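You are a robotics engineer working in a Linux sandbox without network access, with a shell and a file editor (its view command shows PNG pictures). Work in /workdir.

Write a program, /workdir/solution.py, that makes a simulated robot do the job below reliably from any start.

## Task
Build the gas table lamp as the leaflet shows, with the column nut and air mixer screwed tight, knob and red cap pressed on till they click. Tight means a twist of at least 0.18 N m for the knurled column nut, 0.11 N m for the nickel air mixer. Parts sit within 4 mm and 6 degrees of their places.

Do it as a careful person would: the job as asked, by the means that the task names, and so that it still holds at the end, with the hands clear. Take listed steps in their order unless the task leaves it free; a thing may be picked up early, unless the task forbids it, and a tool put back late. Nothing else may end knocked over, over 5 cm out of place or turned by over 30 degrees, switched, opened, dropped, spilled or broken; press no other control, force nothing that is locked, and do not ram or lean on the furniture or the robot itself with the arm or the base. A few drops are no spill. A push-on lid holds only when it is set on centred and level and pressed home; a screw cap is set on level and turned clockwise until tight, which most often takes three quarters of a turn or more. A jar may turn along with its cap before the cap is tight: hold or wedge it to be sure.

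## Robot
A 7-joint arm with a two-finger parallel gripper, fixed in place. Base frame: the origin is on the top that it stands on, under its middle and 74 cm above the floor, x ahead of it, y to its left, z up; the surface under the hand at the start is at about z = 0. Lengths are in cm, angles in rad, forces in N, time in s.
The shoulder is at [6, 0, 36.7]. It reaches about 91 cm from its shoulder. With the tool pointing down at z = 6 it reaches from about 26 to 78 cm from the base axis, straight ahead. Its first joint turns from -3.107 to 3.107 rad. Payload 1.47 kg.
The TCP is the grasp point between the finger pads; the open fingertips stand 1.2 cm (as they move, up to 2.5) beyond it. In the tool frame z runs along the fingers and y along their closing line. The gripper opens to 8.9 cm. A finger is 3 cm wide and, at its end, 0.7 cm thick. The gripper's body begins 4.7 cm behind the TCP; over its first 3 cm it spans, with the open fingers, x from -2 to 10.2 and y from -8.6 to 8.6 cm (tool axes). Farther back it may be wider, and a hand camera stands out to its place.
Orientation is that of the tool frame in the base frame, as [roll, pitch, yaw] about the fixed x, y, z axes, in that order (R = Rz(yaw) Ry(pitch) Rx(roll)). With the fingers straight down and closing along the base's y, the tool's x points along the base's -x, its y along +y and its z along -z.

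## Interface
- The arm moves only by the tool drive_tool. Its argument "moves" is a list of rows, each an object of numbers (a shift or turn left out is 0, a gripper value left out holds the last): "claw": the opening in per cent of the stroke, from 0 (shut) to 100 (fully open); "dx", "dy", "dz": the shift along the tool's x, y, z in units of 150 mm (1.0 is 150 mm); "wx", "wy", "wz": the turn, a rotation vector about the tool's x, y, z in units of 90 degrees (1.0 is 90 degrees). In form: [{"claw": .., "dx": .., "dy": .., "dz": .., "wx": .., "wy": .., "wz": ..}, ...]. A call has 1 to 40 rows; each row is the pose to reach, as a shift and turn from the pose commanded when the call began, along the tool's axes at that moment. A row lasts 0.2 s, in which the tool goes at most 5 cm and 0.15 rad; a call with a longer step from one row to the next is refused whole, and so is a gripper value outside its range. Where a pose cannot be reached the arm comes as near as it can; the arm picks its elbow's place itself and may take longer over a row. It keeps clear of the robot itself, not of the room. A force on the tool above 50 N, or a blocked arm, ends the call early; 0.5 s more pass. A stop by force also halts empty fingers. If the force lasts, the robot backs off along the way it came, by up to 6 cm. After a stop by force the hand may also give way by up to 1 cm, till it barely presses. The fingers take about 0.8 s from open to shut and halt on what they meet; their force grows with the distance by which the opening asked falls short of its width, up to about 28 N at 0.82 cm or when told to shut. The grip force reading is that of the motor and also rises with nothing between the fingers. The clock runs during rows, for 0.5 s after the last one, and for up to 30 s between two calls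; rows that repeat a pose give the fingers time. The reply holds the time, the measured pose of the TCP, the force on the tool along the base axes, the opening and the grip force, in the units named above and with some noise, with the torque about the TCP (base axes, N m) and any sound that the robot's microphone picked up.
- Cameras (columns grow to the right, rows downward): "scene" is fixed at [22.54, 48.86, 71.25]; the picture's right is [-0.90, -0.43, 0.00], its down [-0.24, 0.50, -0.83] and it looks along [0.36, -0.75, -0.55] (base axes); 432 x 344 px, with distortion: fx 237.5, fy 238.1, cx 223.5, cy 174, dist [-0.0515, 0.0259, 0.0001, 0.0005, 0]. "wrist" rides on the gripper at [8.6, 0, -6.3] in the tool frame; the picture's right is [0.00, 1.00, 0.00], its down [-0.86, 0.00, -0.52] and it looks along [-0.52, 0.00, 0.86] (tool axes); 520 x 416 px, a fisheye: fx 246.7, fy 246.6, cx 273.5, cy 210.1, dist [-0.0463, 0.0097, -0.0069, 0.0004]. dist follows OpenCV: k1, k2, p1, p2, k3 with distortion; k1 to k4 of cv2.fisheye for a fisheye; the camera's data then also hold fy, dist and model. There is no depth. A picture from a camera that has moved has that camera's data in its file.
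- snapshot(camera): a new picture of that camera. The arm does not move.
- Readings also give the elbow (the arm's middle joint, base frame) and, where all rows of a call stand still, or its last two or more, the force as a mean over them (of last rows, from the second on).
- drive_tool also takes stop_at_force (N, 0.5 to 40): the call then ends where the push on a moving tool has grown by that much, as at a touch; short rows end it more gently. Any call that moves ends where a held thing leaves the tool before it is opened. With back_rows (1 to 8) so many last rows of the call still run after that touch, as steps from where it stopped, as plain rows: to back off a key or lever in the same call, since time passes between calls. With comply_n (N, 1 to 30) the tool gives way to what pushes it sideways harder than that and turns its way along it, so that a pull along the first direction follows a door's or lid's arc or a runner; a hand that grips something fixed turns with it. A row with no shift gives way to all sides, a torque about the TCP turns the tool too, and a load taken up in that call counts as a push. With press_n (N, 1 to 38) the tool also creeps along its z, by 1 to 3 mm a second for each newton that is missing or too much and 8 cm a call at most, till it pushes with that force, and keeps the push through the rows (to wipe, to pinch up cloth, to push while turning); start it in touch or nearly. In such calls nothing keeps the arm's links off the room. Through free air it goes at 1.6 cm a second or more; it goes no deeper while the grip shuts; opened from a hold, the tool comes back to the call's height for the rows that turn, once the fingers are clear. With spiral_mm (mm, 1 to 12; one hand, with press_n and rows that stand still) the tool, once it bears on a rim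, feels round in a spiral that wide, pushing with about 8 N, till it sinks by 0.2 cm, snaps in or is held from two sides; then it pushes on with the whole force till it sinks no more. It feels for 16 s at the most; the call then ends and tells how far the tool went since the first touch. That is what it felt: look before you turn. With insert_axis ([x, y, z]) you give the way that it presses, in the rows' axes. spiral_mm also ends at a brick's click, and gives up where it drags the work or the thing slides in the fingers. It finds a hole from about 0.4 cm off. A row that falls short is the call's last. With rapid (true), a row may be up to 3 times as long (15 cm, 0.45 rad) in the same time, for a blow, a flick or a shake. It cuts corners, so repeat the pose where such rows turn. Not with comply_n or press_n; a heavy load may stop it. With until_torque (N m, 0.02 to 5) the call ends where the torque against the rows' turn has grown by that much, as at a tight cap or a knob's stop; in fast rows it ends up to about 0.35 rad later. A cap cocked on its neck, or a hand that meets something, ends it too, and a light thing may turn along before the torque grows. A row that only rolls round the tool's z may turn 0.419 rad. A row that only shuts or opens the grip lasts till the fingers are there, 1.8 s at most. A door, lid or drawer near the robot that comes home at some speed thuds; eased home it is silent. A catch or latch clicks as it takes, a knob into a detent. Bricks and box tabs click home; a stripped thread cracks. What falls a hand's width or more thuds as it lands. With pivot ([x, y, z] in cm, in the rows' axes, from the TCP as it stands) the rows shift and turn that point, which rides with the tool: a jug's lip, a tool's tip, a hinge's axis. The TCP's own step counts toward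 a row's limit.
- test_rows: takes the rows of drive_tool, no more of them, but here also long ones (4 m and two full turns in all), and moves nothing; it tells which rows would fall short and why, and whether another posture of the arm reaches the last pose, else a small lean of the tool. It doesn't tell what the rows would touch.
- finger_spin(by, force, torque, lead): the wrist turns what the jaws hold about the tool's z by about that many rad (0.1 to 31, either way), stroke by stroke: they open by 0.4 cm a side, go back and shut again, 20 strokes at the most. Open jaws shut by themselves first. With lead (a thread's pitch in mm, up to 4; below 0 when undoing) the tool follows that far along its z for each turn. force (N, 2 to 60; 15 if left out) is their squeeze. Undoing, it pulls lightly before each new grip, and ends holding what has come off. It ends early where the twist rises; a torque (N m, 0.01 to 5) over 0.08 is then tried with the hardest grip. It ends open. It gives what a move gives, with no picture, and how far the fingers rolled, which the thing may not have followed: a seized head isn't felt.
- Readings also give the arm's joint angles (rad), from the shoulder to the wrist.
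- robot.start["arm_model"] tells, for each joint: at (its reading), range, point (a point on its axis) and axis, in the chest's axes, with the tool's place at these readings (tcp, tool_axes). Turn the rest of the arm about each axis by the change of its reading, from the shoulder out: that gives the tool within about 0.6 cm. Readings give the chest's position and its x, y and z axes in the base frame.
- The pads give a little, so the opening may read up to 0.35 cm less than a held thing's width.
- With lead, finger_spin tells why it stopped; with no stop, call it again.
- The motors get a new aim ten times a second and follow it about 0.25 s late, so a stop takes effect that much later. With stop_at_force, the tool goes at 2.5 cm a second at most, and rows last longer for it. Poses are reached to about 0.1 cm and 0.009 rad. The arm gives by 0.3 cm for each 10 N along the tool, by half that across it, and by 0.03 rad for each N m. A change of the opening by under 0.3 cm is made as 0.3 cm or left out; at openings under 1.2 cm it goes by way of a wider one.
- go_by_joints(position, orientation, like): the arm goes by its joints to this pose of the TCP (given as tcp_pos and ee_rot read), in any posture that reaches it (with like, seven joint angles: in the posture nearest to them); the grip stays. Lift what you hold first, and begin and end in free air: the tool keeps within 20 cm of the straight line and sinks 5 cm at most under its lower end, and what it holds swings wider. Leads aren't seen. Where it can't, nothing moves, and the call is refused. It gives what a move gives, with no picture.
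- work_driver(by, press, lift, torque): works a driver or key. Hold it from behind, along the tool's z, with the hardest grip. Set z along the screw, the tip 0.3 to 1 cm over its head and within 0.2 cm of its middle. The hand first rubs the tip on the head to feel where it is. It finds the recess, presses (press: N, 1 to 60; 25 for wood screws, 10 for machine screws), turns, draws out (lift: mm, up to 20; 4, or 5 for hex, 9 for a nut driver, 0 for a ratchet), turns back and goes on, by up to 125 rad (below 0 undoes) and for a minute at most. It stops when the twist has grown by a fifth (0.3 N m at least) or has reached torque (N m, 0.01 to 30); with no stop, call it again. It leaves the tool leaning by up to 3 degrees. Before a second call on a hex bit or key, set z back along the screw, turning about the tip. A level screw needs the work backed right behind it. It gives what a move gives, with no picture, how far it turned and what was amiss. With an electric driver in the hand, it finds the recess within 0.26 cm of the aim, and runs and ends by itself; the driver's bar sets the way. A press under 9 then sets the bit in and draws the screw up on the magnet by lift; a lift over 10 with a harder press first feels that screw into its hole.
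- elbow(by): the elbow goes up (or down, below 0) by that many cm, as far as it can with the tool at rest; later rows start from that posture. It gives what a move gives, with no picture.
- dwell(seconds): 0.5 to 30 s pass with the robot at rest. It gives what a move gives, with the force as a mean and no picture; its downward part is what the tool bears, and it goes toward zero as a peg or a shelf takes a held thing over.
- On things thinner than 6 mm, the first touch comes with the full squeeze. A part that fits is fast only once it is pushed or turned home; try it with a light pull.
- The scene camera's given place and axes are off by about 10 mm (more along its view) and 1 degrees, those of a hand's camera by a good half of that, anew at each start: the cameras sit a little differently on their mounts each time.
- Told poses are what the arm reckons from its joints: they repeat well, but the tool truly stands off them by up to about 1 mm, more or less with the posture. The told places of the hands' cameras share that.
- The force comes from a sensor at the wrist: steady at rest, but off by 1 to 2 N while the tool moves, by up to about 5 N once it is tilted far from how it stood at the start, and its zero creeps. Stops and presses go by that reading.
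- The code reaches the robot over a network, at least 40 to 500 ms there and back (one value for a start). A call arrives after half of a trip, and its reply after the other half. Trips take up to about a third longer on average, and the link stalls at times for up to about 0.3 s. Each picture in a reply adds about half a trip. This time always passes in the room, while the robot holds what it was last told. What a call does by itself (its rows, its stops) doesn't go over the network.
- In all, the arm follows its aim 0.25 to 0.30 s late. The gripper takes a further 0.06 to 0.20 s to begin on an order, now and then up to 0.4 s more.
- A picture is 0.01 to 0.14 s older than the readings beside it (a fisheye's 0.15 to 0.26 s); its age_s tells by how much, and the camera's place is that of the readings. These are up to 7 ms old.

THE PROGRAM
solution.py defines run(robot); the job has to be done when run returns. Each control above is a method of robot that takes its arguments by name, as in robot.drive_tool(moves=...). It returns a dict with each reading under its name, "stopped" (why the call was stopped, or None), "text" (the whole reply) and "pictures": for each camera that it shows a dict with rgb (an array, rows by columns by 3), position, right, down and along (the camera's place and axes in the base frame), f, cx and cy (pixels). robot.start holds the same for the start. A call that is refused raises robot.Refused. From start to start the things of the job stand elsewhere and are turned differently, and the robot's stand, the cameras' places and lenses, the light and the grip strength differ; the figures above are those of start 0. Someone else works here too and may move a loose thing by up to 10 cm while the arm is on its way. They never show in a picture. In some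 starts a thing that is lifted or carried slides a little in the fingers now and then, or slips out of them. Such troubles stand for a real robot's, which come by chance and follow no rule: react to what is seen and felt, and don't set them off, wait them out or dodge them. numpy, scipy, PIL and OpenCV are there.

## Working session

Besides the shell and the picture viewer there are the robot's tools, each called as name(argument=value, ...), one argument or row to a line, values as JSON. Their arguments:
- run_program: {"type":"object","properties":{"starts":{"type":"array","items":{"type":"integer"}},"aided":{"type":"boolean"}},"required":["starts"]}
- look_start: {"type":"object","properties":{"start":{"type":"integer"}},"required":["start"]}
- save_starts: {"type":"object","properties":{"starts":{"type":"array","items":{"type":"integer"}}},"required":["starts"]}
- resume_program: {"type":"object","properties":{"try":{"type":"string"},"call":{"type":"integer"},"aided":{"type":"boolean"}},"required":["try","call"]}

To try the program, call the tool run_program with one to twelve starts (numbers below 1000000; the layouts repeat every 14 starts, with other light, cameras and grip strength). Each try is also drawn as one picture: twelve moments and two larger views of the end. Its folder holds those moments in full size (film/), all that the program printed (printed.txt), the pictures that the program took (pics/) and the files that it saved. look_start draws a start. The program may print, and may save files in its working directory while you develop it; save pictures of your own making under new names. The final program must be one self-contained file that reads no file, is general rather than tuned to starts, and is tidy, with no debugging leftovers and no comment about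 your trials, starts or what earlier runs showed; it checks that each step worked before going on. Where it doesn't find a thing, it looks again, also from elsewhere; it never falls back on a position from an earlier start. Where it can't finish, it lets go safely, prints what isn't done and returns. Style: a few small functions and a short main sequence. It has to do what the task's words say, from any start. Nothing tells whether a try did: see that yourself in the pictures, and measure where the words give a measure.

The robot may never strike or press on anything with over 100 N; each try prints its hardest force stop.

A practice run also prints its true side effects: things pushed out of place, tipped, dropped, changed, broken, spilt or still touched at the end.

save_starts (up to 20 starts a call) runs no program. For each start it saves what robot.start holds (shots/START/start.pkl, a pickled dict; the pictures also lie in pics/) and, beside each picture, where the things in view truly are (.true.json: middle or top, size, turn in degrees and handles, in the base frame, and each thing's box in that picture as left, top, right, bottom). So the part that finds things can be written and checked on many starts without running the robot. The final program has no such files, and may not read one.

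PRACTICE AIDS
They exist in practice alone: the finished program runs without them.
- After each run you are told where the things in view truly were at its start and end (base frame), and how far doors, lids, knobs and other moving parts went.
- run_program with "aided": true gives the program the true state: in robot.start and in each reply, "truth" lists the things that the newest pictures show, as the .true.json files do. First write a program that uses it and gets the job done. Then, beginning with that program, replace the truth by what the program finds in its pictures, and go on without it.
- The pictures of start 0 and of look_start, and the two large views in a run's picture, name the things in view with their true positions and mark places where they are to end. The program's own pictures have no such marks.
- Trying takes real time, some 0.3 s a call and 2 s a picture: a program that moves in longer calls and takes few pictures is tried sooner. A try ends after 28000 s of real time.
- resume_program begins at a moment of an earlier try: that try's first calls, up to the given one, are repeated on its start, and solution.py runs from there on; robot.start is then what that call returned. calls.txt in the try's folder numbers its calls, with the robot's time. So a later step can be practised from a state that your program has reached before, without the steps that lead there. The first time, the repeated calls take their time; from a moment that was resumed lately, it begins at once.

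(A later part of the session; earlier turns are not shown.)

View /workdir/v/a.png

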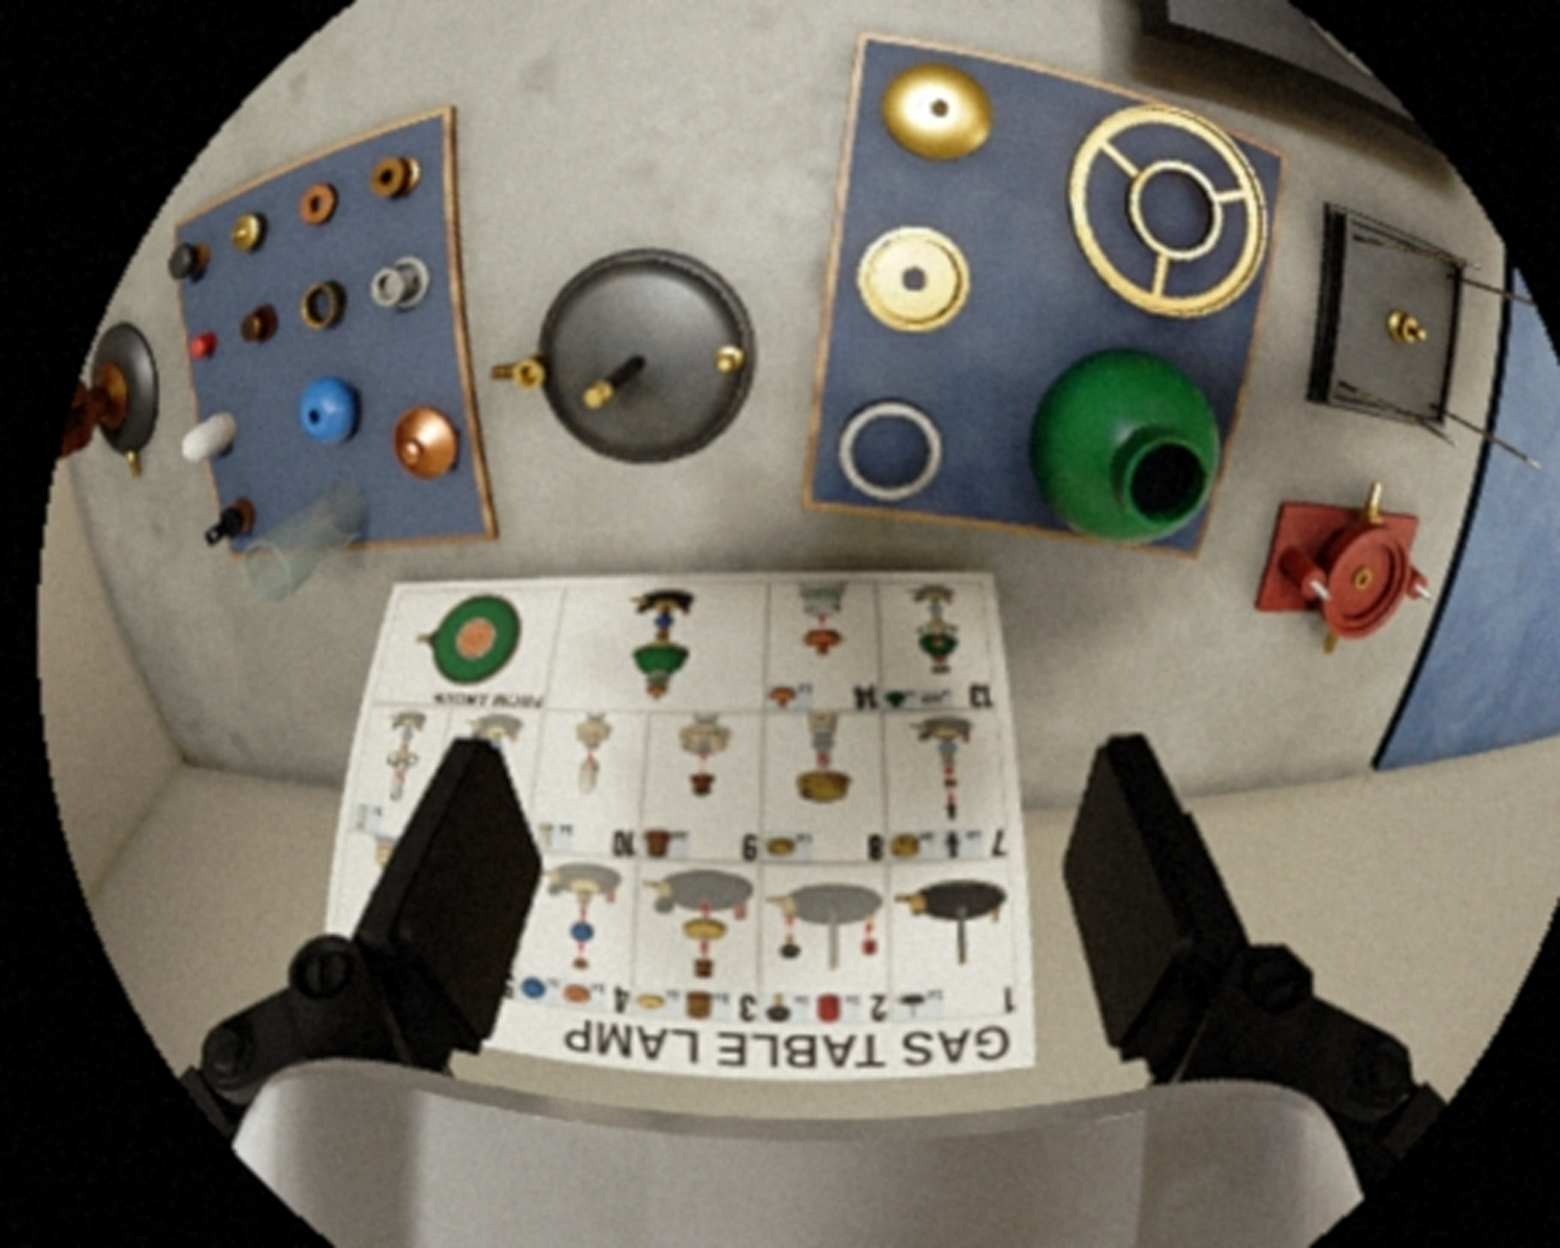

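View /workdir/v/w0.png

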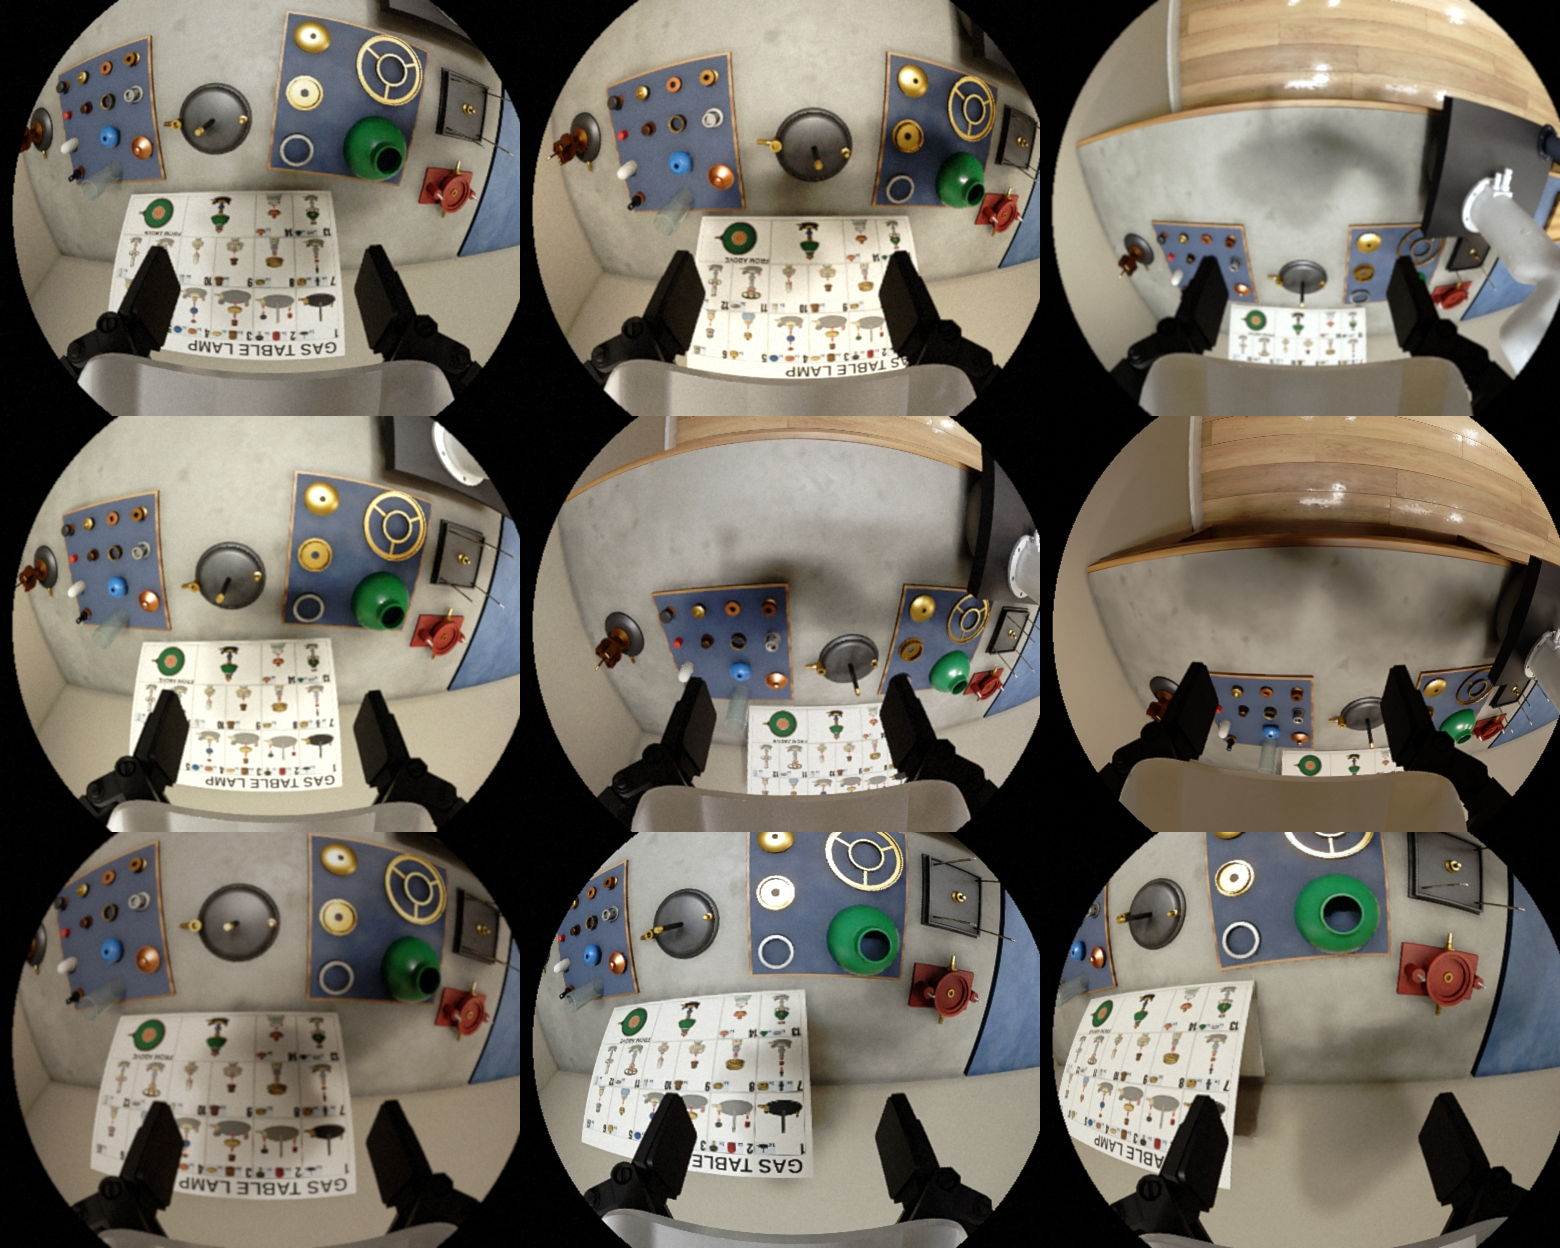

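View /workdir/v/w1.png

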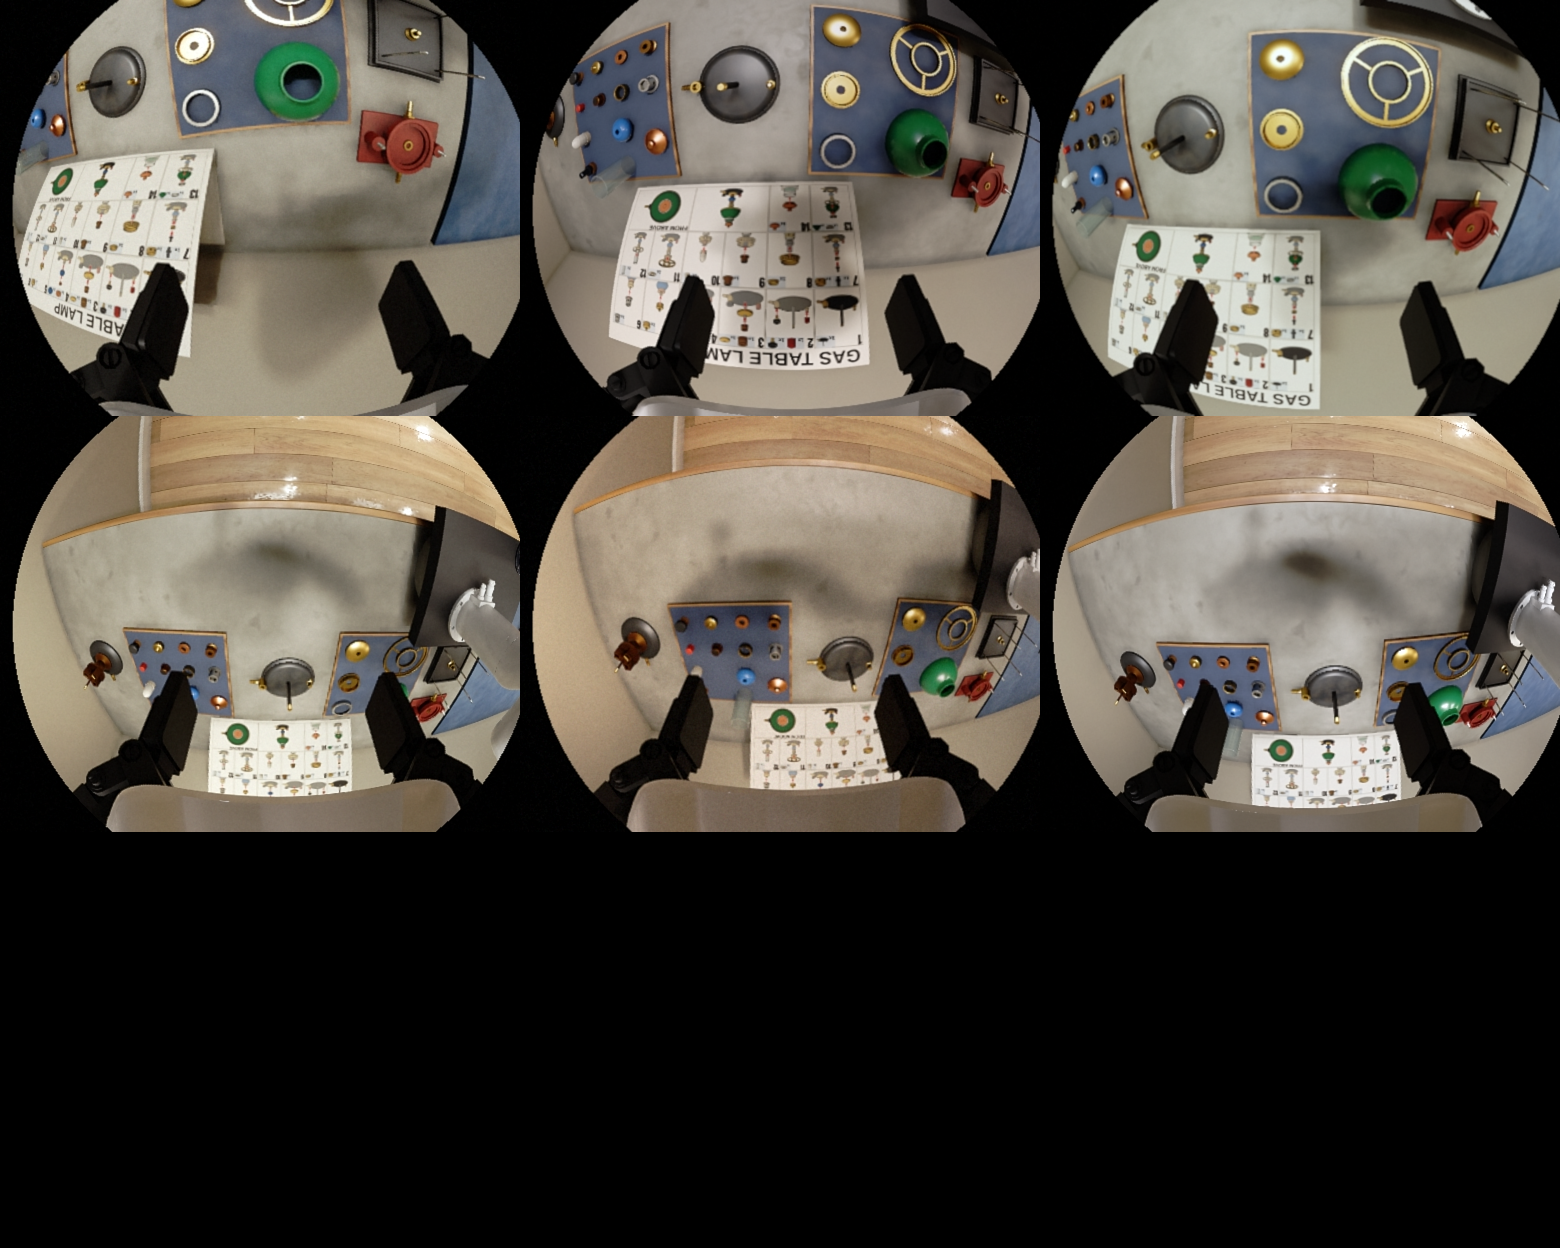

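```bash
cd /workdir; cat > lib0.py <<'E'
import numpy as np, cv2, pickle, json
from scipy.spatial.transform import Rotation as Rot
np.set_printoptions(precision=3, suppress=True, linewidth=200)
def down(yaw=0., lean=0.):
    return Rot.from_euler('z', yaw, degrees=True)*Rot.from_euler('y', -lean, degrees=True)*Rot.from_euler('y', 180, degrees=True)
class Arm:
    def __init__(s, robot):
        s.robot=robot; s.r=robot.start; s.shots=[]
    @property
    def p(s): return np.array(s.r['tcp_pos'],float)
    @property
    def R(s): return Rot.from_euler('xyz', s.r['ee_rot'])
    def rows(s,p,R=None,claw=None,step=4.0,hold=0):
        R=s.R if R is None else R
        d=s.R.inv().apply(np.array(p,float)-s.p); w=(s.R.inv()*R).as_rotvec()
        n=int(max(1,np.ceil(np.linalg.norm(d)/step),np.ceil(np.linalg.norm(w)/0.14)))
        out=[]
        for k in list(range(1,n+1))+[n]*hold:
            a=d*k/n/15; b=w*k/n/(np.pi/2)
            row=dict(dx=a[0],dy=a[1],dz=a[2],wx=b[0],wy=b[1],wz=b[2])
            if claw is not None: row['claw']=claw
            out.append({k:float(v) for k,v in row.items()})
        return out
    def go(s,p,R=None,claw=None,step=4.0,hold=0,**kw):
        s.r=s.robot.drive_tool(moves=s.rows(p,R,claw,step,hold),**kw)
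        return s.r
    def snap(s,name,cam='wrist'):
        r=s.robot.snapshot(camera=cam)
        s.shots.append((name,r,s.r))
        return r
    def save(s):
        pickle.dump(s.shots,open('shots.pkl','wb'))
E
cat > e1.py <<'E'
def run(robot):
    a=Arm(robot)
    print([x for x in dir(robot) if not x.startswith('_')])
    print(robot.start.get('truth'))
    for (x,z) in [(46,26),(42,17),(38,9+4)]:
        ys=[-26,-35,-44,-53]
        if z==17: ys=ys[::-1]
        for y in ys:
            if z<15: x,z=42,15; R=down(0,5)
            else: R=down(0,35)
            r=a.go([x,y,z],R)
            if y==-26: print(r['text'],r.keys(),r['pictures'].keys())
            r=a.snap(f'leaf')
            if y==-26: print(r['text'],r.keys(),r['pictures'].keys())
            if z==15: z=13
    for p in [(38,-60,18),(27,-58,14),(27,-70,14),(38,-70,18),(33,-40,20),(26,-23,14),(36,-23,14),(38,-10,18),(28,-12,14)]:
        r=a.go(p,down()); print(p,r['tcp_pos'],r['ee_rot'],r['stopped'],r['joint angles'])
        r=a.snap('part'); print([(t['name'],t['centre'],t['size']) for t in r['truth']])
    a.save()
E
cat lib0.py e1.py > solution.py
```

```text
(no output)
```

run_program(
  starts=[0],
  aided=true,
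)

```text
start 0: the program ran to its end; ended at 50 s after 42 calls; force stops 0; side effects: none; picture: runs/003_start0/film.png
truly, at the start (base frame, cm): table lamp foot middle [33.2, -40.5, 5.1], turned -91.0 degrees; brass foot cover middle [19.0, -22.6, 1.6], turned -97.0 degrees; bronze spindle middle [19.2, -53.7, 1.9], turned -90.0 degrees; blue china ball middle [33.3, -61.0, 2.4], turned -90.0 degrees; copper collar middle [19.2, -60.3, 1.4], turned -90.0 degrees; air shutter ring middle [26.2, -60.3, 1.7], turned -90.0 degrees; blued mixing tube middle [40.1, -73.6, 3.3], turned -90.0 degrees; pierced gallery middle [29.0, -23.7, 1.8], turned -97.0 degrees; bronze burner head middle [26.2, -66.9, 1.9], turned -90.0 degrees; white lamp mantle middle [33.1, -73.6, 3.4], turned -90.0 degrees; shade carrier middle [23.1, -8.6, 1.5], turned -97.0 degrees; glass chimney middle [40.9, -62.4, 5.9], turned -90.0 degrees; green glass shade middle [38.2, -10.4, 4.3], turned -97.0 degrees; nickel shade crown middle [38.9, -24.9, 1.5], turned -97.0 degrees; copper smoke cowl middle [36.7, -53.8, 2.5], turned -90.0 degrees; knurled column nut middle [19.2, -66.9, 2.2], turned -90.0 degrees
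truly, at the end (base frame, cm): table lamp foot middle [33.2, -40.5, 5.1], turned -91.0 degrees; brass foot cover middle [19.0, -22.6, 1.6], turned -97.0 degrees; bronze spindle middle [19.2, -53.7, 1.9], turned -90.0 degrees; blue china ball middle [33.3, -61.0, 2.4], turned -90.0 degrees; pierced gallery middle [29.0, -23.7, 1.8], turned -97.0 degrees; shade carrier middle [23.1, -8.6, 1.5], turned -97.0 degrees; glass chimney middle [40.9, -62.4, 5.9], turned -90.0 degrees; green glass shade middle [38.2, -10.4, 4.3], turned -97.0 degrees; nickel shade crown middle [38.9, -24.9, 1.5], turned -97.0 degrees; copper smoke cowl middle [36.7, -53.8, 2.5], turned -90.0 degrees; nickel air mixer middle [26.2, -53.7, 2.3], turned -90.0 degrees; lamp shade parts board middle [30.0, -15.0, 0.5], turned -97.0 degrees; lantern plinth middle [26.8, 11.0, 6.9], turned -90.0 degrees; gas governor body middle [45.8, 11.0, 3.2], turned -90.0 degrees; gas table lamp leaflet middle [57.0, -39.0, 13.3], turned -90.0 degrees
3.0, 13.0, 1.1]), ('glass chimney', [40.9, -62.4, 5.9], [4.4, 4.4, 10.0]), ('green glass shade', [38.2, -10.4, 4.3], [12.3, 12.3, 6.8]), ('nickel shade crown', [38.9, -24.9, 1.5], [5.9, 5.9, 1.2]), ('copper smoke cowl', [36.7, -53.8, 2.5], [4.8, 4.8, 3.2]), ('knurled column nut', [19.2, -66.9, 2.2], [2.6, 2.6, 2.6]), ('nickel air mixer', [26.2, -53.7, 2.3], [3.2, 3.2, 2.8])]
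(38, -10, 18) [38.06, -10.05, 18.03] [-3.14, 0.0, 3.141] None [-0.609, -0.182, 0.319, 2.709, 0.098, 0.606, 2.766]
[('table lamp foot', [33.2, -40.5, 5.1], [16.0, 13.2, 10.2]), ('brass foot cover', [19.0, -22.6, 1.6], [5.8, 5.8, 1.4]), ('bronze spindle', [19.2, -53.7, 1.9], [2.6, 2.6, 2.0]), ('blue china ball', [33.3, -61.0, 2.4], [4.6, 4.6, 3.0]), ('copper collar', [19.2, -60.3, 1.4], [2.8, 2.8, 1.0]), ('air shutter ring', [26.2, -60.3, 1.7], [3.0, 3.0, 1.6]), ('pierced gallery', [29.0, -23.7, 1.8], [5.9, 5.9, 1.6]), ('bronze burner head', [26.2, -66.9, 1.9], [2.7, 2.7, 2.0]), ('white lamp mantle', [33.1, -73.6, 3.4], [2.7, 2.7, 5.0]), ('shade carrier', [23.1, -8.6, 1.5], [13.0, 13.0, 1.1]), ('glass chimney', [40.9, -62.4, 5.9], [4.4, 4.4, 10.0]), ('green glass shade', [38.2, -10.4, 4.3], [12.3, 12.3, 6.8]), ('nickel shade crown', [38.9, -24.9, 1.5], [5.9, 5.9, 1.2]), ('copper smoke cowl', [36.7, -53.8, 2.5], [4.8, 4.8, 3.2]), ('knurled column nut', [19.2, -66.9, 2.2], [2.6, 2.6, 2.6]), ('nickel air mixer', [26.2, -53.7, 2.3], [3.2, 3.2, 2.8])]
(28, -12, 14) [28.03, -11.95, 14.05] [-3.141, 0.0, 3.141] None [-0.644, -0.333, 0.192, 3.016, 0.143, 0.457, 2.55]
[('table lamp foot', [33.2, -40.5, 5.1], [16.0, 13.2, 10.2]), ('brass foot cover', [19.0, -22.6, 1.6], [5.8, 5.8, 1.4]), ('bronze spindle', [19.2, -53.7, 1.9], [2.6, 2.6, 2.0]), ('blue china ball', [33.3, -61.0, 2.4], [4.6, 4.6, 3.0]), ('copper collar', [19.2, -60.3, 1.4], [2.8, 2.8, 1.0]), ('air shutter ring', [26.2, -60.3, 1.7], [3.0, 3.0, 1.6]), ('pierced gallery', [29.0, -23.7, 1.8], [5.9, 5.9, 1.6]), ('bronze burner head', [26.2, -66.9, 1.9], [2.7, 2.7, 2.0]), ('white lamp mantle', [33.1, -73.6, 3.4], [2.7, 2.7, 5.0]), ('shade carrier', [23.1, -8.6, 1.5], [13.0, 13.0, 1.1]), ('glass chimney', [40.9, -62.4, 5.9], [4.4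, 4.4, 10.0]), ('green glass shade', [38.2, -10.4, 4.3], [12.3, 12.3, 6.8]), ('nickel shade crown', [38.9, -24.9, 1.5], [5.9, 5.9, 1.2]), ('copper smoke cowl', [36.7, -53.8, 2.5], [4.8, 4.8, 3.2]), ('knurled column nut', [19.2, -66.9, 2.2], [2.6, 2.6, 2.6]), ('nickel air mixer', [26.2, -53.7, 2.3], [3.2, 3.2, 2.8])]
```

```bash
cd /workdir; ls runs/003_start0 runs/003_start0/*/ | head -150; cut -c1-700 runs/003_start0/printed.txt | head -70; cat runs/003_start0/calls.txt | head -8
```

```text
runs/003_start0:
calls.txt
film
film.png
pics
printed.txt
shots.pkl
solution.py

runs/003_start0/film/:
00_0s.png
01_6s.png
02_12s.png
03_12s.png
04_19s.png
05_26s.png
06_33s.png
07_39s.png
08_44s.png
09_44s.png
10_50s.png
11_50s.png

runs/003_start0/pics/:
000_scene.json
000_scene.png
000_wrist.json
000_wrist.png
002_wrist.json
002_wrist.png
004_wrist.json
004_wrist.png
007_wrist.json
007_wrist.png
009_wrist.json
009_wrist.png
011_wrist.json
011_wrist.png
014_wrist.json
014_wrist.png
016_wrist.json
016_wrist.png
018_wrist.json
018_wrist.png
021_wrist.json
021_wrist.png
023_wrist.json
023_wrist.png
025_wrist.json
025_wrist.png
028_wrist.json
028_wrist.png
030_wrist.json
030_wrist.png
032_wrist.json
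032_wrist.png
035_wrist.json
035_wrist.png
037_wrist.json
037_wrist.png
040_wrist.json
040_wrist.png
042_wrist.json
042_wrist.png
045_wrist.json
045_wrist.png
047_wrist.json
047_wrist.png
050_wrist.json
050_wrist.png
['Refused', 'start']
[{'name': 'table lamp foot', 'centre': [33.2, -40.5, 5.1], 'size': [16.0, 13.2, 10.2], 'yaw': -91.0, 'tilt': 0, 'foot_top_z': [0.0, 10.2]}, {'name': 'brass foot cover', 'centre': [19.0, -22.6, 1.6], 'size': [5.8, 5.8, 1.4], 'yaw': -97.0, 'tilt': 0, 'foot_top_z': [0.9, 2.3]}, {'name': 'bronze spindle', 'centre': [19.2, -53.7, 1.9], 'size': [2.6, 2.6, 2.0], 'yaw': -90.0, 'tilt': 0, 'foot_top_z': [0.9, 2.9]}, {'name': 'blue china ball', 'centre': [33.3, -61.0, 2.4], 'size': [4.6, 4.6, 3.0], 'yaw': -90.0, 'tilt': 0, 'foot_top_z': [0.9, 3.9]}, {'name': 'copper collar', 'centre': [19.2, -60.3, 1.4], 'size': [2.8, 2.8, 1.0], 'yaw': -90.0, 'tilt': 0, 'foot_top_z': [0.9, 1.9]}, {'name': 'air shutter 
time: 1.7
tcp_pos: [45.96, -26.04, 26.04]
ee_rot: [3.141, 0.609, -3.141]
wrist_force: [0.0, 0.0, 0.2]
moment: [0.0, 0.01, 0.0]
finger_gap: 8.88
grip_force: 0.0
joint angles: [-0.59, -0.082, -0.037, 2.491, 1.019, 0.401, 1.623]
elbow: [8.2, -1.71, 66.3]
joints allow a turn about the tool's z of: [1.396, -4.712]
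chest position: [-0.01, -0.02, 36.69]
chest axes: [[1.0, 0.0, 0.0], [0.0, 1.0, 0.0], [0.0, 0.0, 1.0]] dict_keys(['stopped', 'text', 'time', 'tcp_pos', 'ee_rot', 'wrist_force', 'moment', 'finger_gap', 'grip_force', 'joint angles', 'elbow', "joints allow a turn about the tool's z of", 'chest position', 'chest axes', 'truth', 'pictures']) dict_keys([])
taken dict_keys(['stopped', 'text', 'taken', 'truth', 'pictures']) dict_keys(['wrist'])
time: 16.8
tcp_pos: [42.05, -26.05, 16.97]
ee_rot: [3.135, 0.609, 3.136]
wrist_force: [0.0, 0.0, 0.1]
moment: [-0.01, 0.0, -0.02]
finger_gap: 8.88
grip_force: 0.0
joint angles: [-0.667, 0.098, 0.003, 2.527, 1.525, 0.363, 1.054]
elbow: [12.4, -5.01, 65.39]
joints allow a turn about the tool's z of: [1.92, -4.014]
chest position: [-0.01, -0.02, 36.69]
chest axes: [[1.0, 0.0, 0.0], [0.0, 1.0, 0.0], [0.0, 0.0, 1.0]] dict_keys(['stopped', 'text', 'time', 'tcp_pos', 'ee_rot', 'wrist_force', 'moment', 'finger_gap', 'grip_force', 'joint angles', 'elbow', "joints allow a turn about the tool's z of", 'chest position', 'chest axes', 'truth', 'pictures']) dict_keys([])
taken dict_keys(['stopped', 'text', 'taken', 'truth', 'pictures']) dict_keys(['wrist'])
time: 19.3
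tcp_pos: [41.92, -25.97, 15.01]
ee_rot: [-3.14, 0.087, 3.138]
wrist_force: [0.0, 0.2, 0.0]
moment: [-0.01, 0.01, 0.0]
finger_gap: 8.88
grip_force: 0.2
joint angles: [-0.421, 0.197, -0.209, 2.407, 0.199, 0.476, 2.346]
elbow: [15.41, -5.38, 64.4]
joints allow a turn about the tool's z of: [0.698, -6.283]
chest position: [-0.01, -0.02, 36.69]
chest axes: [[1.0, 0.0, 0.0], [0.0, 1.0, 0.0], [0.0, 0.0, 1.0]] dict_keys(['stopped', 'text', 'time', 'tcp_pos', 'ee_rot', 'wrist_force', 'moment', 'finger_gap', 'grip_force', 'joint angles', 'elbow', "joints allow a turn about the tool's z of", 'chest position', 'chest axes', 'truth', 'pictures']) dict_keys([])
taken dict_keys(['stopped', 'text', 'taken', 'truth', 'pictures']) dict_keys(['wrist'])
(38, -60, 18) [38.06, -60.0, 18.04] [-3.138, 0.003, -3.136] None [-0.942, 0.909, -0.23, 1.131, 0.204, 1.117, 1.962]
[('table lamp foot', [33.2, -40.5, 5.1], [16.0, 13.2, 10.2]), ('brass foot cover', [19.0, -22.6, 1.6], [5.8, 5.8, 1.4]), ('bronze spindle', [19.2, -53.7, 1.9], [2.6, 2.6, 2.0]), ('blue china ball', [33.3, -61.0, 2.4], [4.6, 4.6, 3.0]), ('copper collar', [19.2, -60.3, 1.4], [2.8, 2.8, 1.0]), ('air shutter ring', [26.2, -60.3, 1.7], [3.0, 3.0, 1.6]), ('blued mixing tube', [40.1, -73.6, 3.3], [2.4, 2.4, 4.8]), ('pierced gallery', [29.0, -23.7, 1.8], [5.9, 5.9, 1.6]), ('bronze burner head', [26.2, -66.9, 1.9], [2.7, 2.7, 2.0]), ('white lamp mantle', [33.1, -73.6, 3.4], [2.7, 2.7, 5.0]), ('shade carrier', [23.1, -8.6, 1.5], [13.0, 13.0, 1.1]), ('glass chimney', [40.9, -62.4, 5.9], [4.4, 4.4, 10.0
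(27, -58, 14) [26.96, -57.98, 13.98] [3.14, 0.0, 3.14] None [-1.012, 0.737, -0.265, 1.567, 0.234, 0.871, 1.78]
[('table lamp foot', [33.2, -40.5, 5.1], [16.0, 13.2, 10.2]), ('brass foot cover', [19.0, -22.6, 1.6], [5.8, 5.8, 1.4]), ('bronze spindle', [19.2, -53.7, 1.9], [2.6, 2.6, 2.0]), ('blue china ball', [33.3, -61.0, 2.4], [4.6, 4.6, 3.0]), ('copper collar', [19.2, -60.3, 1.4], [2.8, 2.8, 1.0]), ('air shutter ring', [26.2, -60.3, 1.7], [3.0, 3.0, 1.6]), ('pierced gallery', [29.0, -23.7, 1.8], [5.9, 5.9, 1.6]), ('bronze burner head', [26.2, -66.9, 1.9], [2.7, 2.7, 2.0]), ('white lamp mantle', [33.1, -73.6, 3.4], [2.7, 2.7, 5.0]), ('shade carrier', [23.1, -8.6, 1.5], [13.0, 13.0, 1.1]), ('glass chimney', [40.9, -62.4, 5.9], [4.4, 4.4, 10.0]), ('green glass shade', [38.2, -10.4, 4.3], [12.3, 12.3, 6
(27, -70, 14) [27.0, -69.41, 14.07] [-3.138, 0.002, 3.14] None [-1.239, 1.372, -0.194, 0.387, 0.194, 1.386, 1.829]
[('table lamp foot', [33.2, -40.5, 5.1], [16.0, 13.2, 10.2]), ('brass foot cover', [19.0, -22.6, 1.6], [5.8, 5.8, 1.4]), ('bronze spindle', [19.2, -53.7, 1.9], [2.6, 2.6, 2.0]), ('blue china ball', [33.3, -61.0, 2.4], [4.6, 4.6, 3.0]), ('copper collar', [19.2, -60.3, 1.4], [2.8, 2.8, 1.0]), ('air shutter ring', [26.2, -60.3, 1.7], [3.0, 3.0, 1.6]), ('blued mixing tube', [40.1, -73.6, 3.3], [2.4, 2.4, 4.8]), ('pierced gallery', [29.0, -23.7, 1.8], [5.9, 5.9, 1.6]), ('bronze burner head', [26.2, -66.9, 1.9], [2.7, 2.7, 2.0]), ('white lamp mantle', [33.1, -73.6, 3.4], [2.7, 2.7, 5.0]), ('shade carrier', [23.1, -8.6, 1.5], [13.0, 13.0, 1.1]), ('glass chimney', [40.9, -62.4, 5.9], [4.4, 4.4, 10.0
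(38, -70, 18) [27.17, -69.28, 14.05] [-3.14, 0.002, 3.14] None [-1.244, 1.332, -0.127, 0.461, 0.127, 1.353, 1.84]
[('table lamp foot', [33.2, -40.5, 5.1], [16.0, 13.2, 10.2]), ('brass foot cover', [19.0, -22.6, 1.6], [5.8, 5.8, 1.4]), ('bronze spindle', [19.2, -53.7, 1.9], [2.6, 2.6, 2.0]), ('blue china ball', [33.3, -61.0, 2.4], [4.6, 4.6, 3.0]), ('copper collar', [19.2, -60.3, 1.4], [2.8, 2.8, 1.0]), ('air shutter ring', [26.2, -60.3, 1.7], [3.0, 3.0, 1.6]), ('blued mixing tube', [40.1, -73.6, 3.3], [2.4, 2.4, 4.8]), ('pierced gallery', [29.0, -23.7, 1.8], [5.9, 5.9, 1.6]), ('bronze burner head', [26.2, -66.9, 1.9], [2.7, 2.7, 2.0]), ('white lamp mantle', [33.1, -73.6, 3.4], [2.7, 2.7, 5.0]), ('shade carrier', [23.1, -8.6, 1.5], [13.0, 13.0, 1.1]), ('glass chimney', [40.9, -62.4, 5.9], [4.4, 4.4, 10.0
(33, -40, 20) [32.94, -39.95, 19.93] [-3.138, 0.002, 3.138] None [-0.93, 0.215, -0.049, 2.173, 0.014, 0.75, 2.157]
[('table lamp foot', [33.2, -40.5, 5.1], [16.0, 13.2, 10.2]), ('brass foot cover', [19.0, -22.6, 1.6], [5.8, 5.8, 1.4]), ('bronze spindle', [19.2, -53.7, 1.9], [2.6, 2.6, 2.0]), ('blue china ball', [33.3, -61.0, 2.4], [4.6, 4.6, 3.0]), ('copper collar', [19.2, -60.3, 1.4], [2.8, 2.8, 1.0]), ('air shutter ring', [26.2, -60.3, 1.7], [3.0, 3.0, 1.6]), ('blued mixing tube', [40.1, -73.6, 3.3], [2.4, 2.4, 4.8]), ('pierced gallery', [29.0, -23.7, 1.8], [5.9, 5.9, 1.6]), ('bronze burner head', [26.2, -66.9, 1.9], [2.7, 2.7, 2.0]), ('white lamp mantle', [33.1, -73.6, 3.4], [2.7, 2.7, 5.0]), ('shade carrier', [23.1, -8.6, 1.5], [13.0, 13.0, 1.1]), ('glass chimney', [40.9, -62.4, 5.9], [4.4, 4.4, 10.0
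(26, -23, 14) [25.91, -23.04, 14.12] [3.138, 0.0, -3.136] None [-0.845, -0.136, -0.016, 2.834, -0.002, 0.447, 2.279]
[('table lamp foot', [33.2, -40.5, 5.1], [16.0, 13.2, 10.2]), ('brass foot cover', [19.0, -22.6, 1.6], [5.8, 5.8, 1.4]), ('bronze spindle', [19.2, -53.7, 1.9], [2.6, 2.6, 2.0]), ('blue china ball', [33.3, -61.0, 2.4], [4.6, 4.6, 3.0]), ('copper collar', [19.2, -60.3, 1.4], [2.8, 2.8, 1.0]), ('air shutter ring', [26.2, -60.3, 1.7], [3.0, 3.0, 1.6]), ('blued mixing tube', [40.1, -73.6, 3.3], [2.4, 2.4, 4.8]), ('pierced gallery', [29.0, -23.7, 1.8], [5.9, 5.9, 1.6]), ('bronze burner head', [26.2, -66.9, 1.9], [2.7, 2.7, 2.0]), ('white lamp mantle', [33.1, -73.6, 3.4], [2.7, 2.7, 5.0]), ('shade carrier', [23.1, -8.6, 1.5], [13.0, 13.0, 1.1]), ('glass chimney', [40.9, -62.4, 5.9], [4.4, 4.4, 10.0
(36, -23, 14) [35.95, -23.1, 13.94] [-3.14, 0.0, 3.136] None [-0.735, 0.08, 0.077, 2.585, -0.017, 0.475, 2.503]
[('table lamp foot', [33.2, -40.5, 5.1], [16.0, 13.2, 10.2]), ('brass foot cover', [19.0, -22.6, 1.6], [5.8, 5.8, 1.4]), ('bronze spindle', [19.2, -53.7, 1.9], [2.6, 2.6, 2.0]), ('blue china ball', [33.3, -61.0, 2.4], [4.6, 4.6, 3.0]), ('copper collar', [19.2, -60.3, 1.4], [2.8, 2.8, 1.0]), ('air shutter ring', [26.2, -60.3, 1.7], [3.0, 3.0, 1.6]), ('pierced gallery', [29.0, -23.7, 1.8], [5.9, 5.9, 1.6]), ('bronze burner head', [26.2, -66.9, 1.9], [2.7, 2.7, 2.0]), ('white lamp mantle', [33.1, -73.6, 3.4], [2.7, 2.7, 5.0]), ('shade carrier', [23.1, -8.6, 1.5], [13.0, 13.0, 1.1]), ('glass chimney', [40.9, -62.4, 5.9], [4.4, 4.4, 10.0]), ('green glass shade', [38.2, -10.4, 4.3], [12.3, 12.3, 6
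(38, -10, 18) [38.06, -10.05, 18.03] [-3.14, 0.0, 3.141] None [-0.609, -0.182, 0.319, 2.709, 0.098, 0.606, 2.766]
[('table lamp foot', [33.2, -40.5, 5.1], [16.0, 13.2, 10.2]), ('brass foot cover', [19.0, -22.6, 1.6], [5.8, 5.8, 1.4]), ('bronze spindle', [19.2, -53.7, 1.9], [2.6, 2.6, 2.0]), ('blue china ball', [33.3, -61.0, 2.4], [4.6, 4.6, 3.0]), ('copper collar', [19.2, -60.3, 1.4], [2.8, 2.8, 1.0]), ('air shutter ring', [26.2, -60.3, 1.7], [3.0, 3.0, 1.6]), ('pierced gallery', [29.0, -23.7, 1.8], [5.9, 5.9, 1.6]), ('bronze burner head', [26.2, -66.9, 1.9], [2.7, 2.7, 2.0]), ('white lamp mantle', [33.1, -73.6, 3.4], [2.7, 2.7, 5.0]), ('shade carrier', [23.1, -8.6, 1.5], [13.0, 13.0, 1.1]), ('glass chimney', [40.9, -62.4, 5.9], [4.4, 4.4, 10.0]), ('green glass shade', [38.2, -10.4, 4.3], [12.3, 12.3, 6
(28, -12, 14) [28.03, -11.95, 14.05] [-3.141, 0.0, 3.141] None [-0.644, -0.333, 0.192, 3.016, 0.143, 0.457, 2.55]
[('table lamp foot', [33.2, -40.5, 5.1], [16.0, 13.2, 10.2]), ('brass foot cover', [19.0, -22.6, 1.6], [5.8, 5.8, 1.4]), ('bronze spindle', [19.2, -53.7, 1.9], [2.6, 2.6, 2.0]), ('blue china ball', [33.3, -61.0, 2.4], [4.6, 4.6, 3.0]), ('copper collar', [19.2, -60.3, 1.4], [2.8, 2.8, 1.0]), ('air shutter ring', [26.2, -60.3, 1.7], [3.0, 3.0, 1.6]), ('pierced gallery', [29.0, -23.7, 1.8], [5.9, 5.9, 1.6]), ('bronze burner head', [26.2, -66.9, 1.9], [2.7, 2.7, 2.0]), ('white lamp mantle', [33.1, -73.6, 3.4], [2.7, 2.7, 5.0]), ('shade carrier', [23.1, -8.6, 1.5], [13.0, 13.0, 1.1]), ('glass chimney', [40.9, -62.4, 5.9], [4.4, 4.4, 10.0]), ('green glass shade', [38.2, -10.4, 4.3], [12.3, 12.3, 6
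1 1.7 s drive_tool
2 2.1 s snapshot
3 3.9 s drive_tool
4 4.3 s snapshot
5 6.1 s drive_tool
6 6.4 s snapshot
7 8.1 s drive_tool
8 8.5 s snapshot
```

View /workdir/runs/003_start0/film.png

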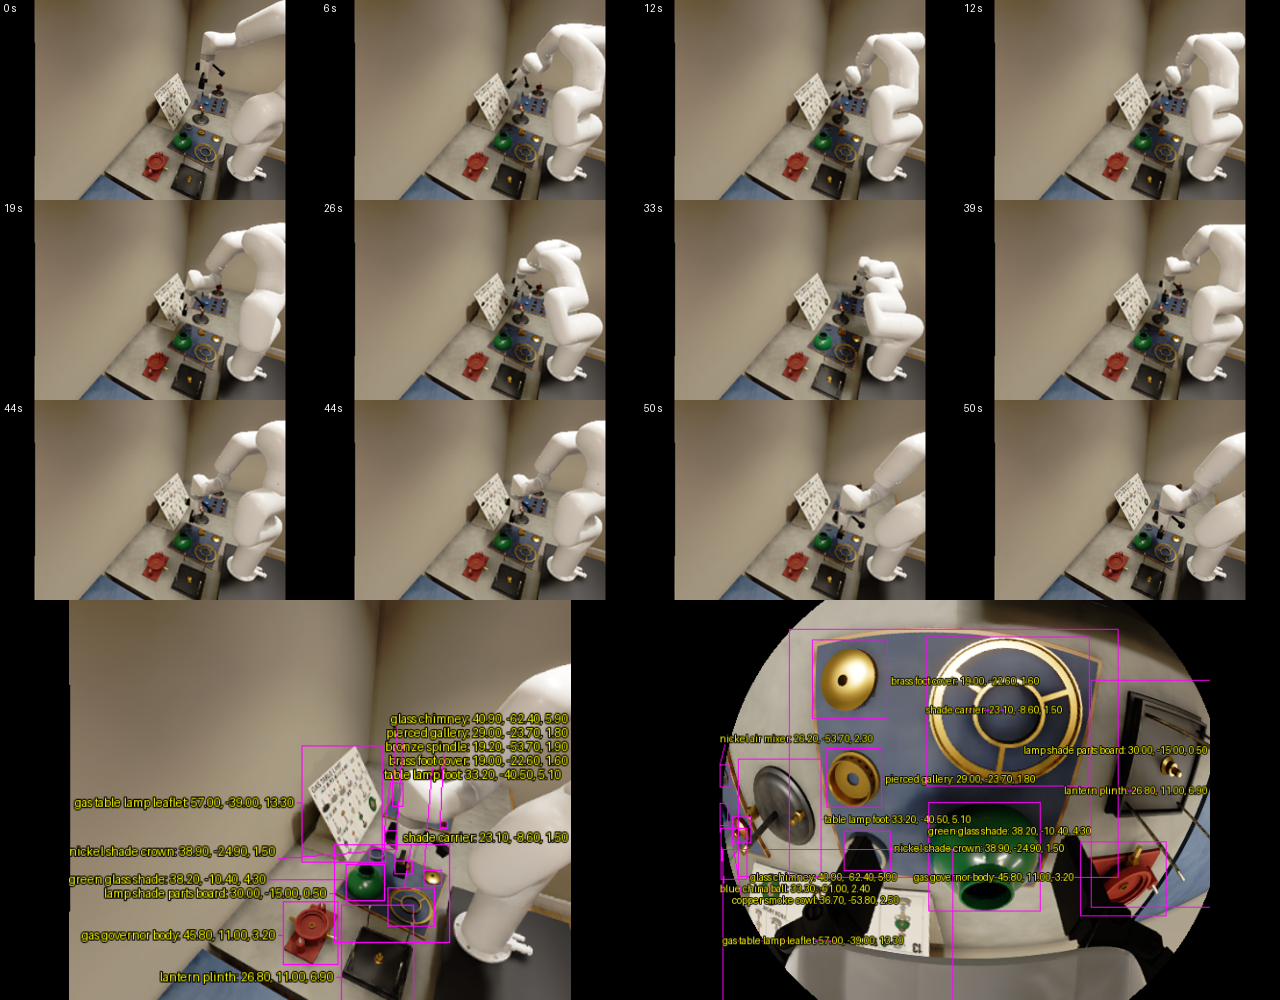

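```bash
cd /workdir; cat > vis.py <<'E'
import pickle,cv2,numpy as np,json
np.set_printoptions(precision=3, suppress=True, linewidth=200)
def proj(c,P):
    P=np.asarray(P,float)-c['position']
    x,y,z=P@np.array(c['right']),P@np.array(c['down']),P@np.array(c['along'])
    r=np.hypot(x,y)+1e-12;t=np.arctan2(r,z);k=c['dist']
    d=t*(1+k[0]*t**2+k[1]*t**4+k[2]*t**6+k[3]*t**8)/r
    return np.stack([c['cx']+c['f']*x*d,c['cy']+c['fy']*y*d],-1)
def persp(c,target,fov_cm,n=600,up=(0,0,1)):
    a=np.array(target,float)-c['position'];a/=np.linalg.norm(a)
    r=np.cross(a,up);r/=np.linalg.norm(r);d=np.cross(a,r)
    g=np.linspace(-.5,.5,n)*fov_cm
    P=np.array(target)+g[None,:,None]*r+g[:,None,None]*d
    uv=proj(c,P).astype('f4')
    return cv2.remap(c['rgb'][...,::-1],uv[...,0],uv[...,1],cv2.INTER_LANCZOS4)
def load(path):
    c=json.load(open(path.replace('.png','.json')));c={k:(np.array(v) if isinstance(v,list) else v) for k,v in c.items()}
    c['rgb']=cv2.imread(path)[...,::-1];return c
def grid(ims,w):
    ims=list(ims)
    while len(ims)%w: ims.append(ims[0]*0)
    return np.vstack([np.hstack(ims[i:i+w]) for i in range(0,len(ims),w)])
E
python -c "
from vis import *
S=pickle.load(open('runs/003_start0/shots.pkl','rb'))
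C=[s[1]['pictures']['wrist'] for s in S]
cv2.imwrite('v/a.png',grid([c['rgb'][::-1,::-1,::-1] for c in C[:8]+C[9:10]],3))
"
```

```text
(no output)
```

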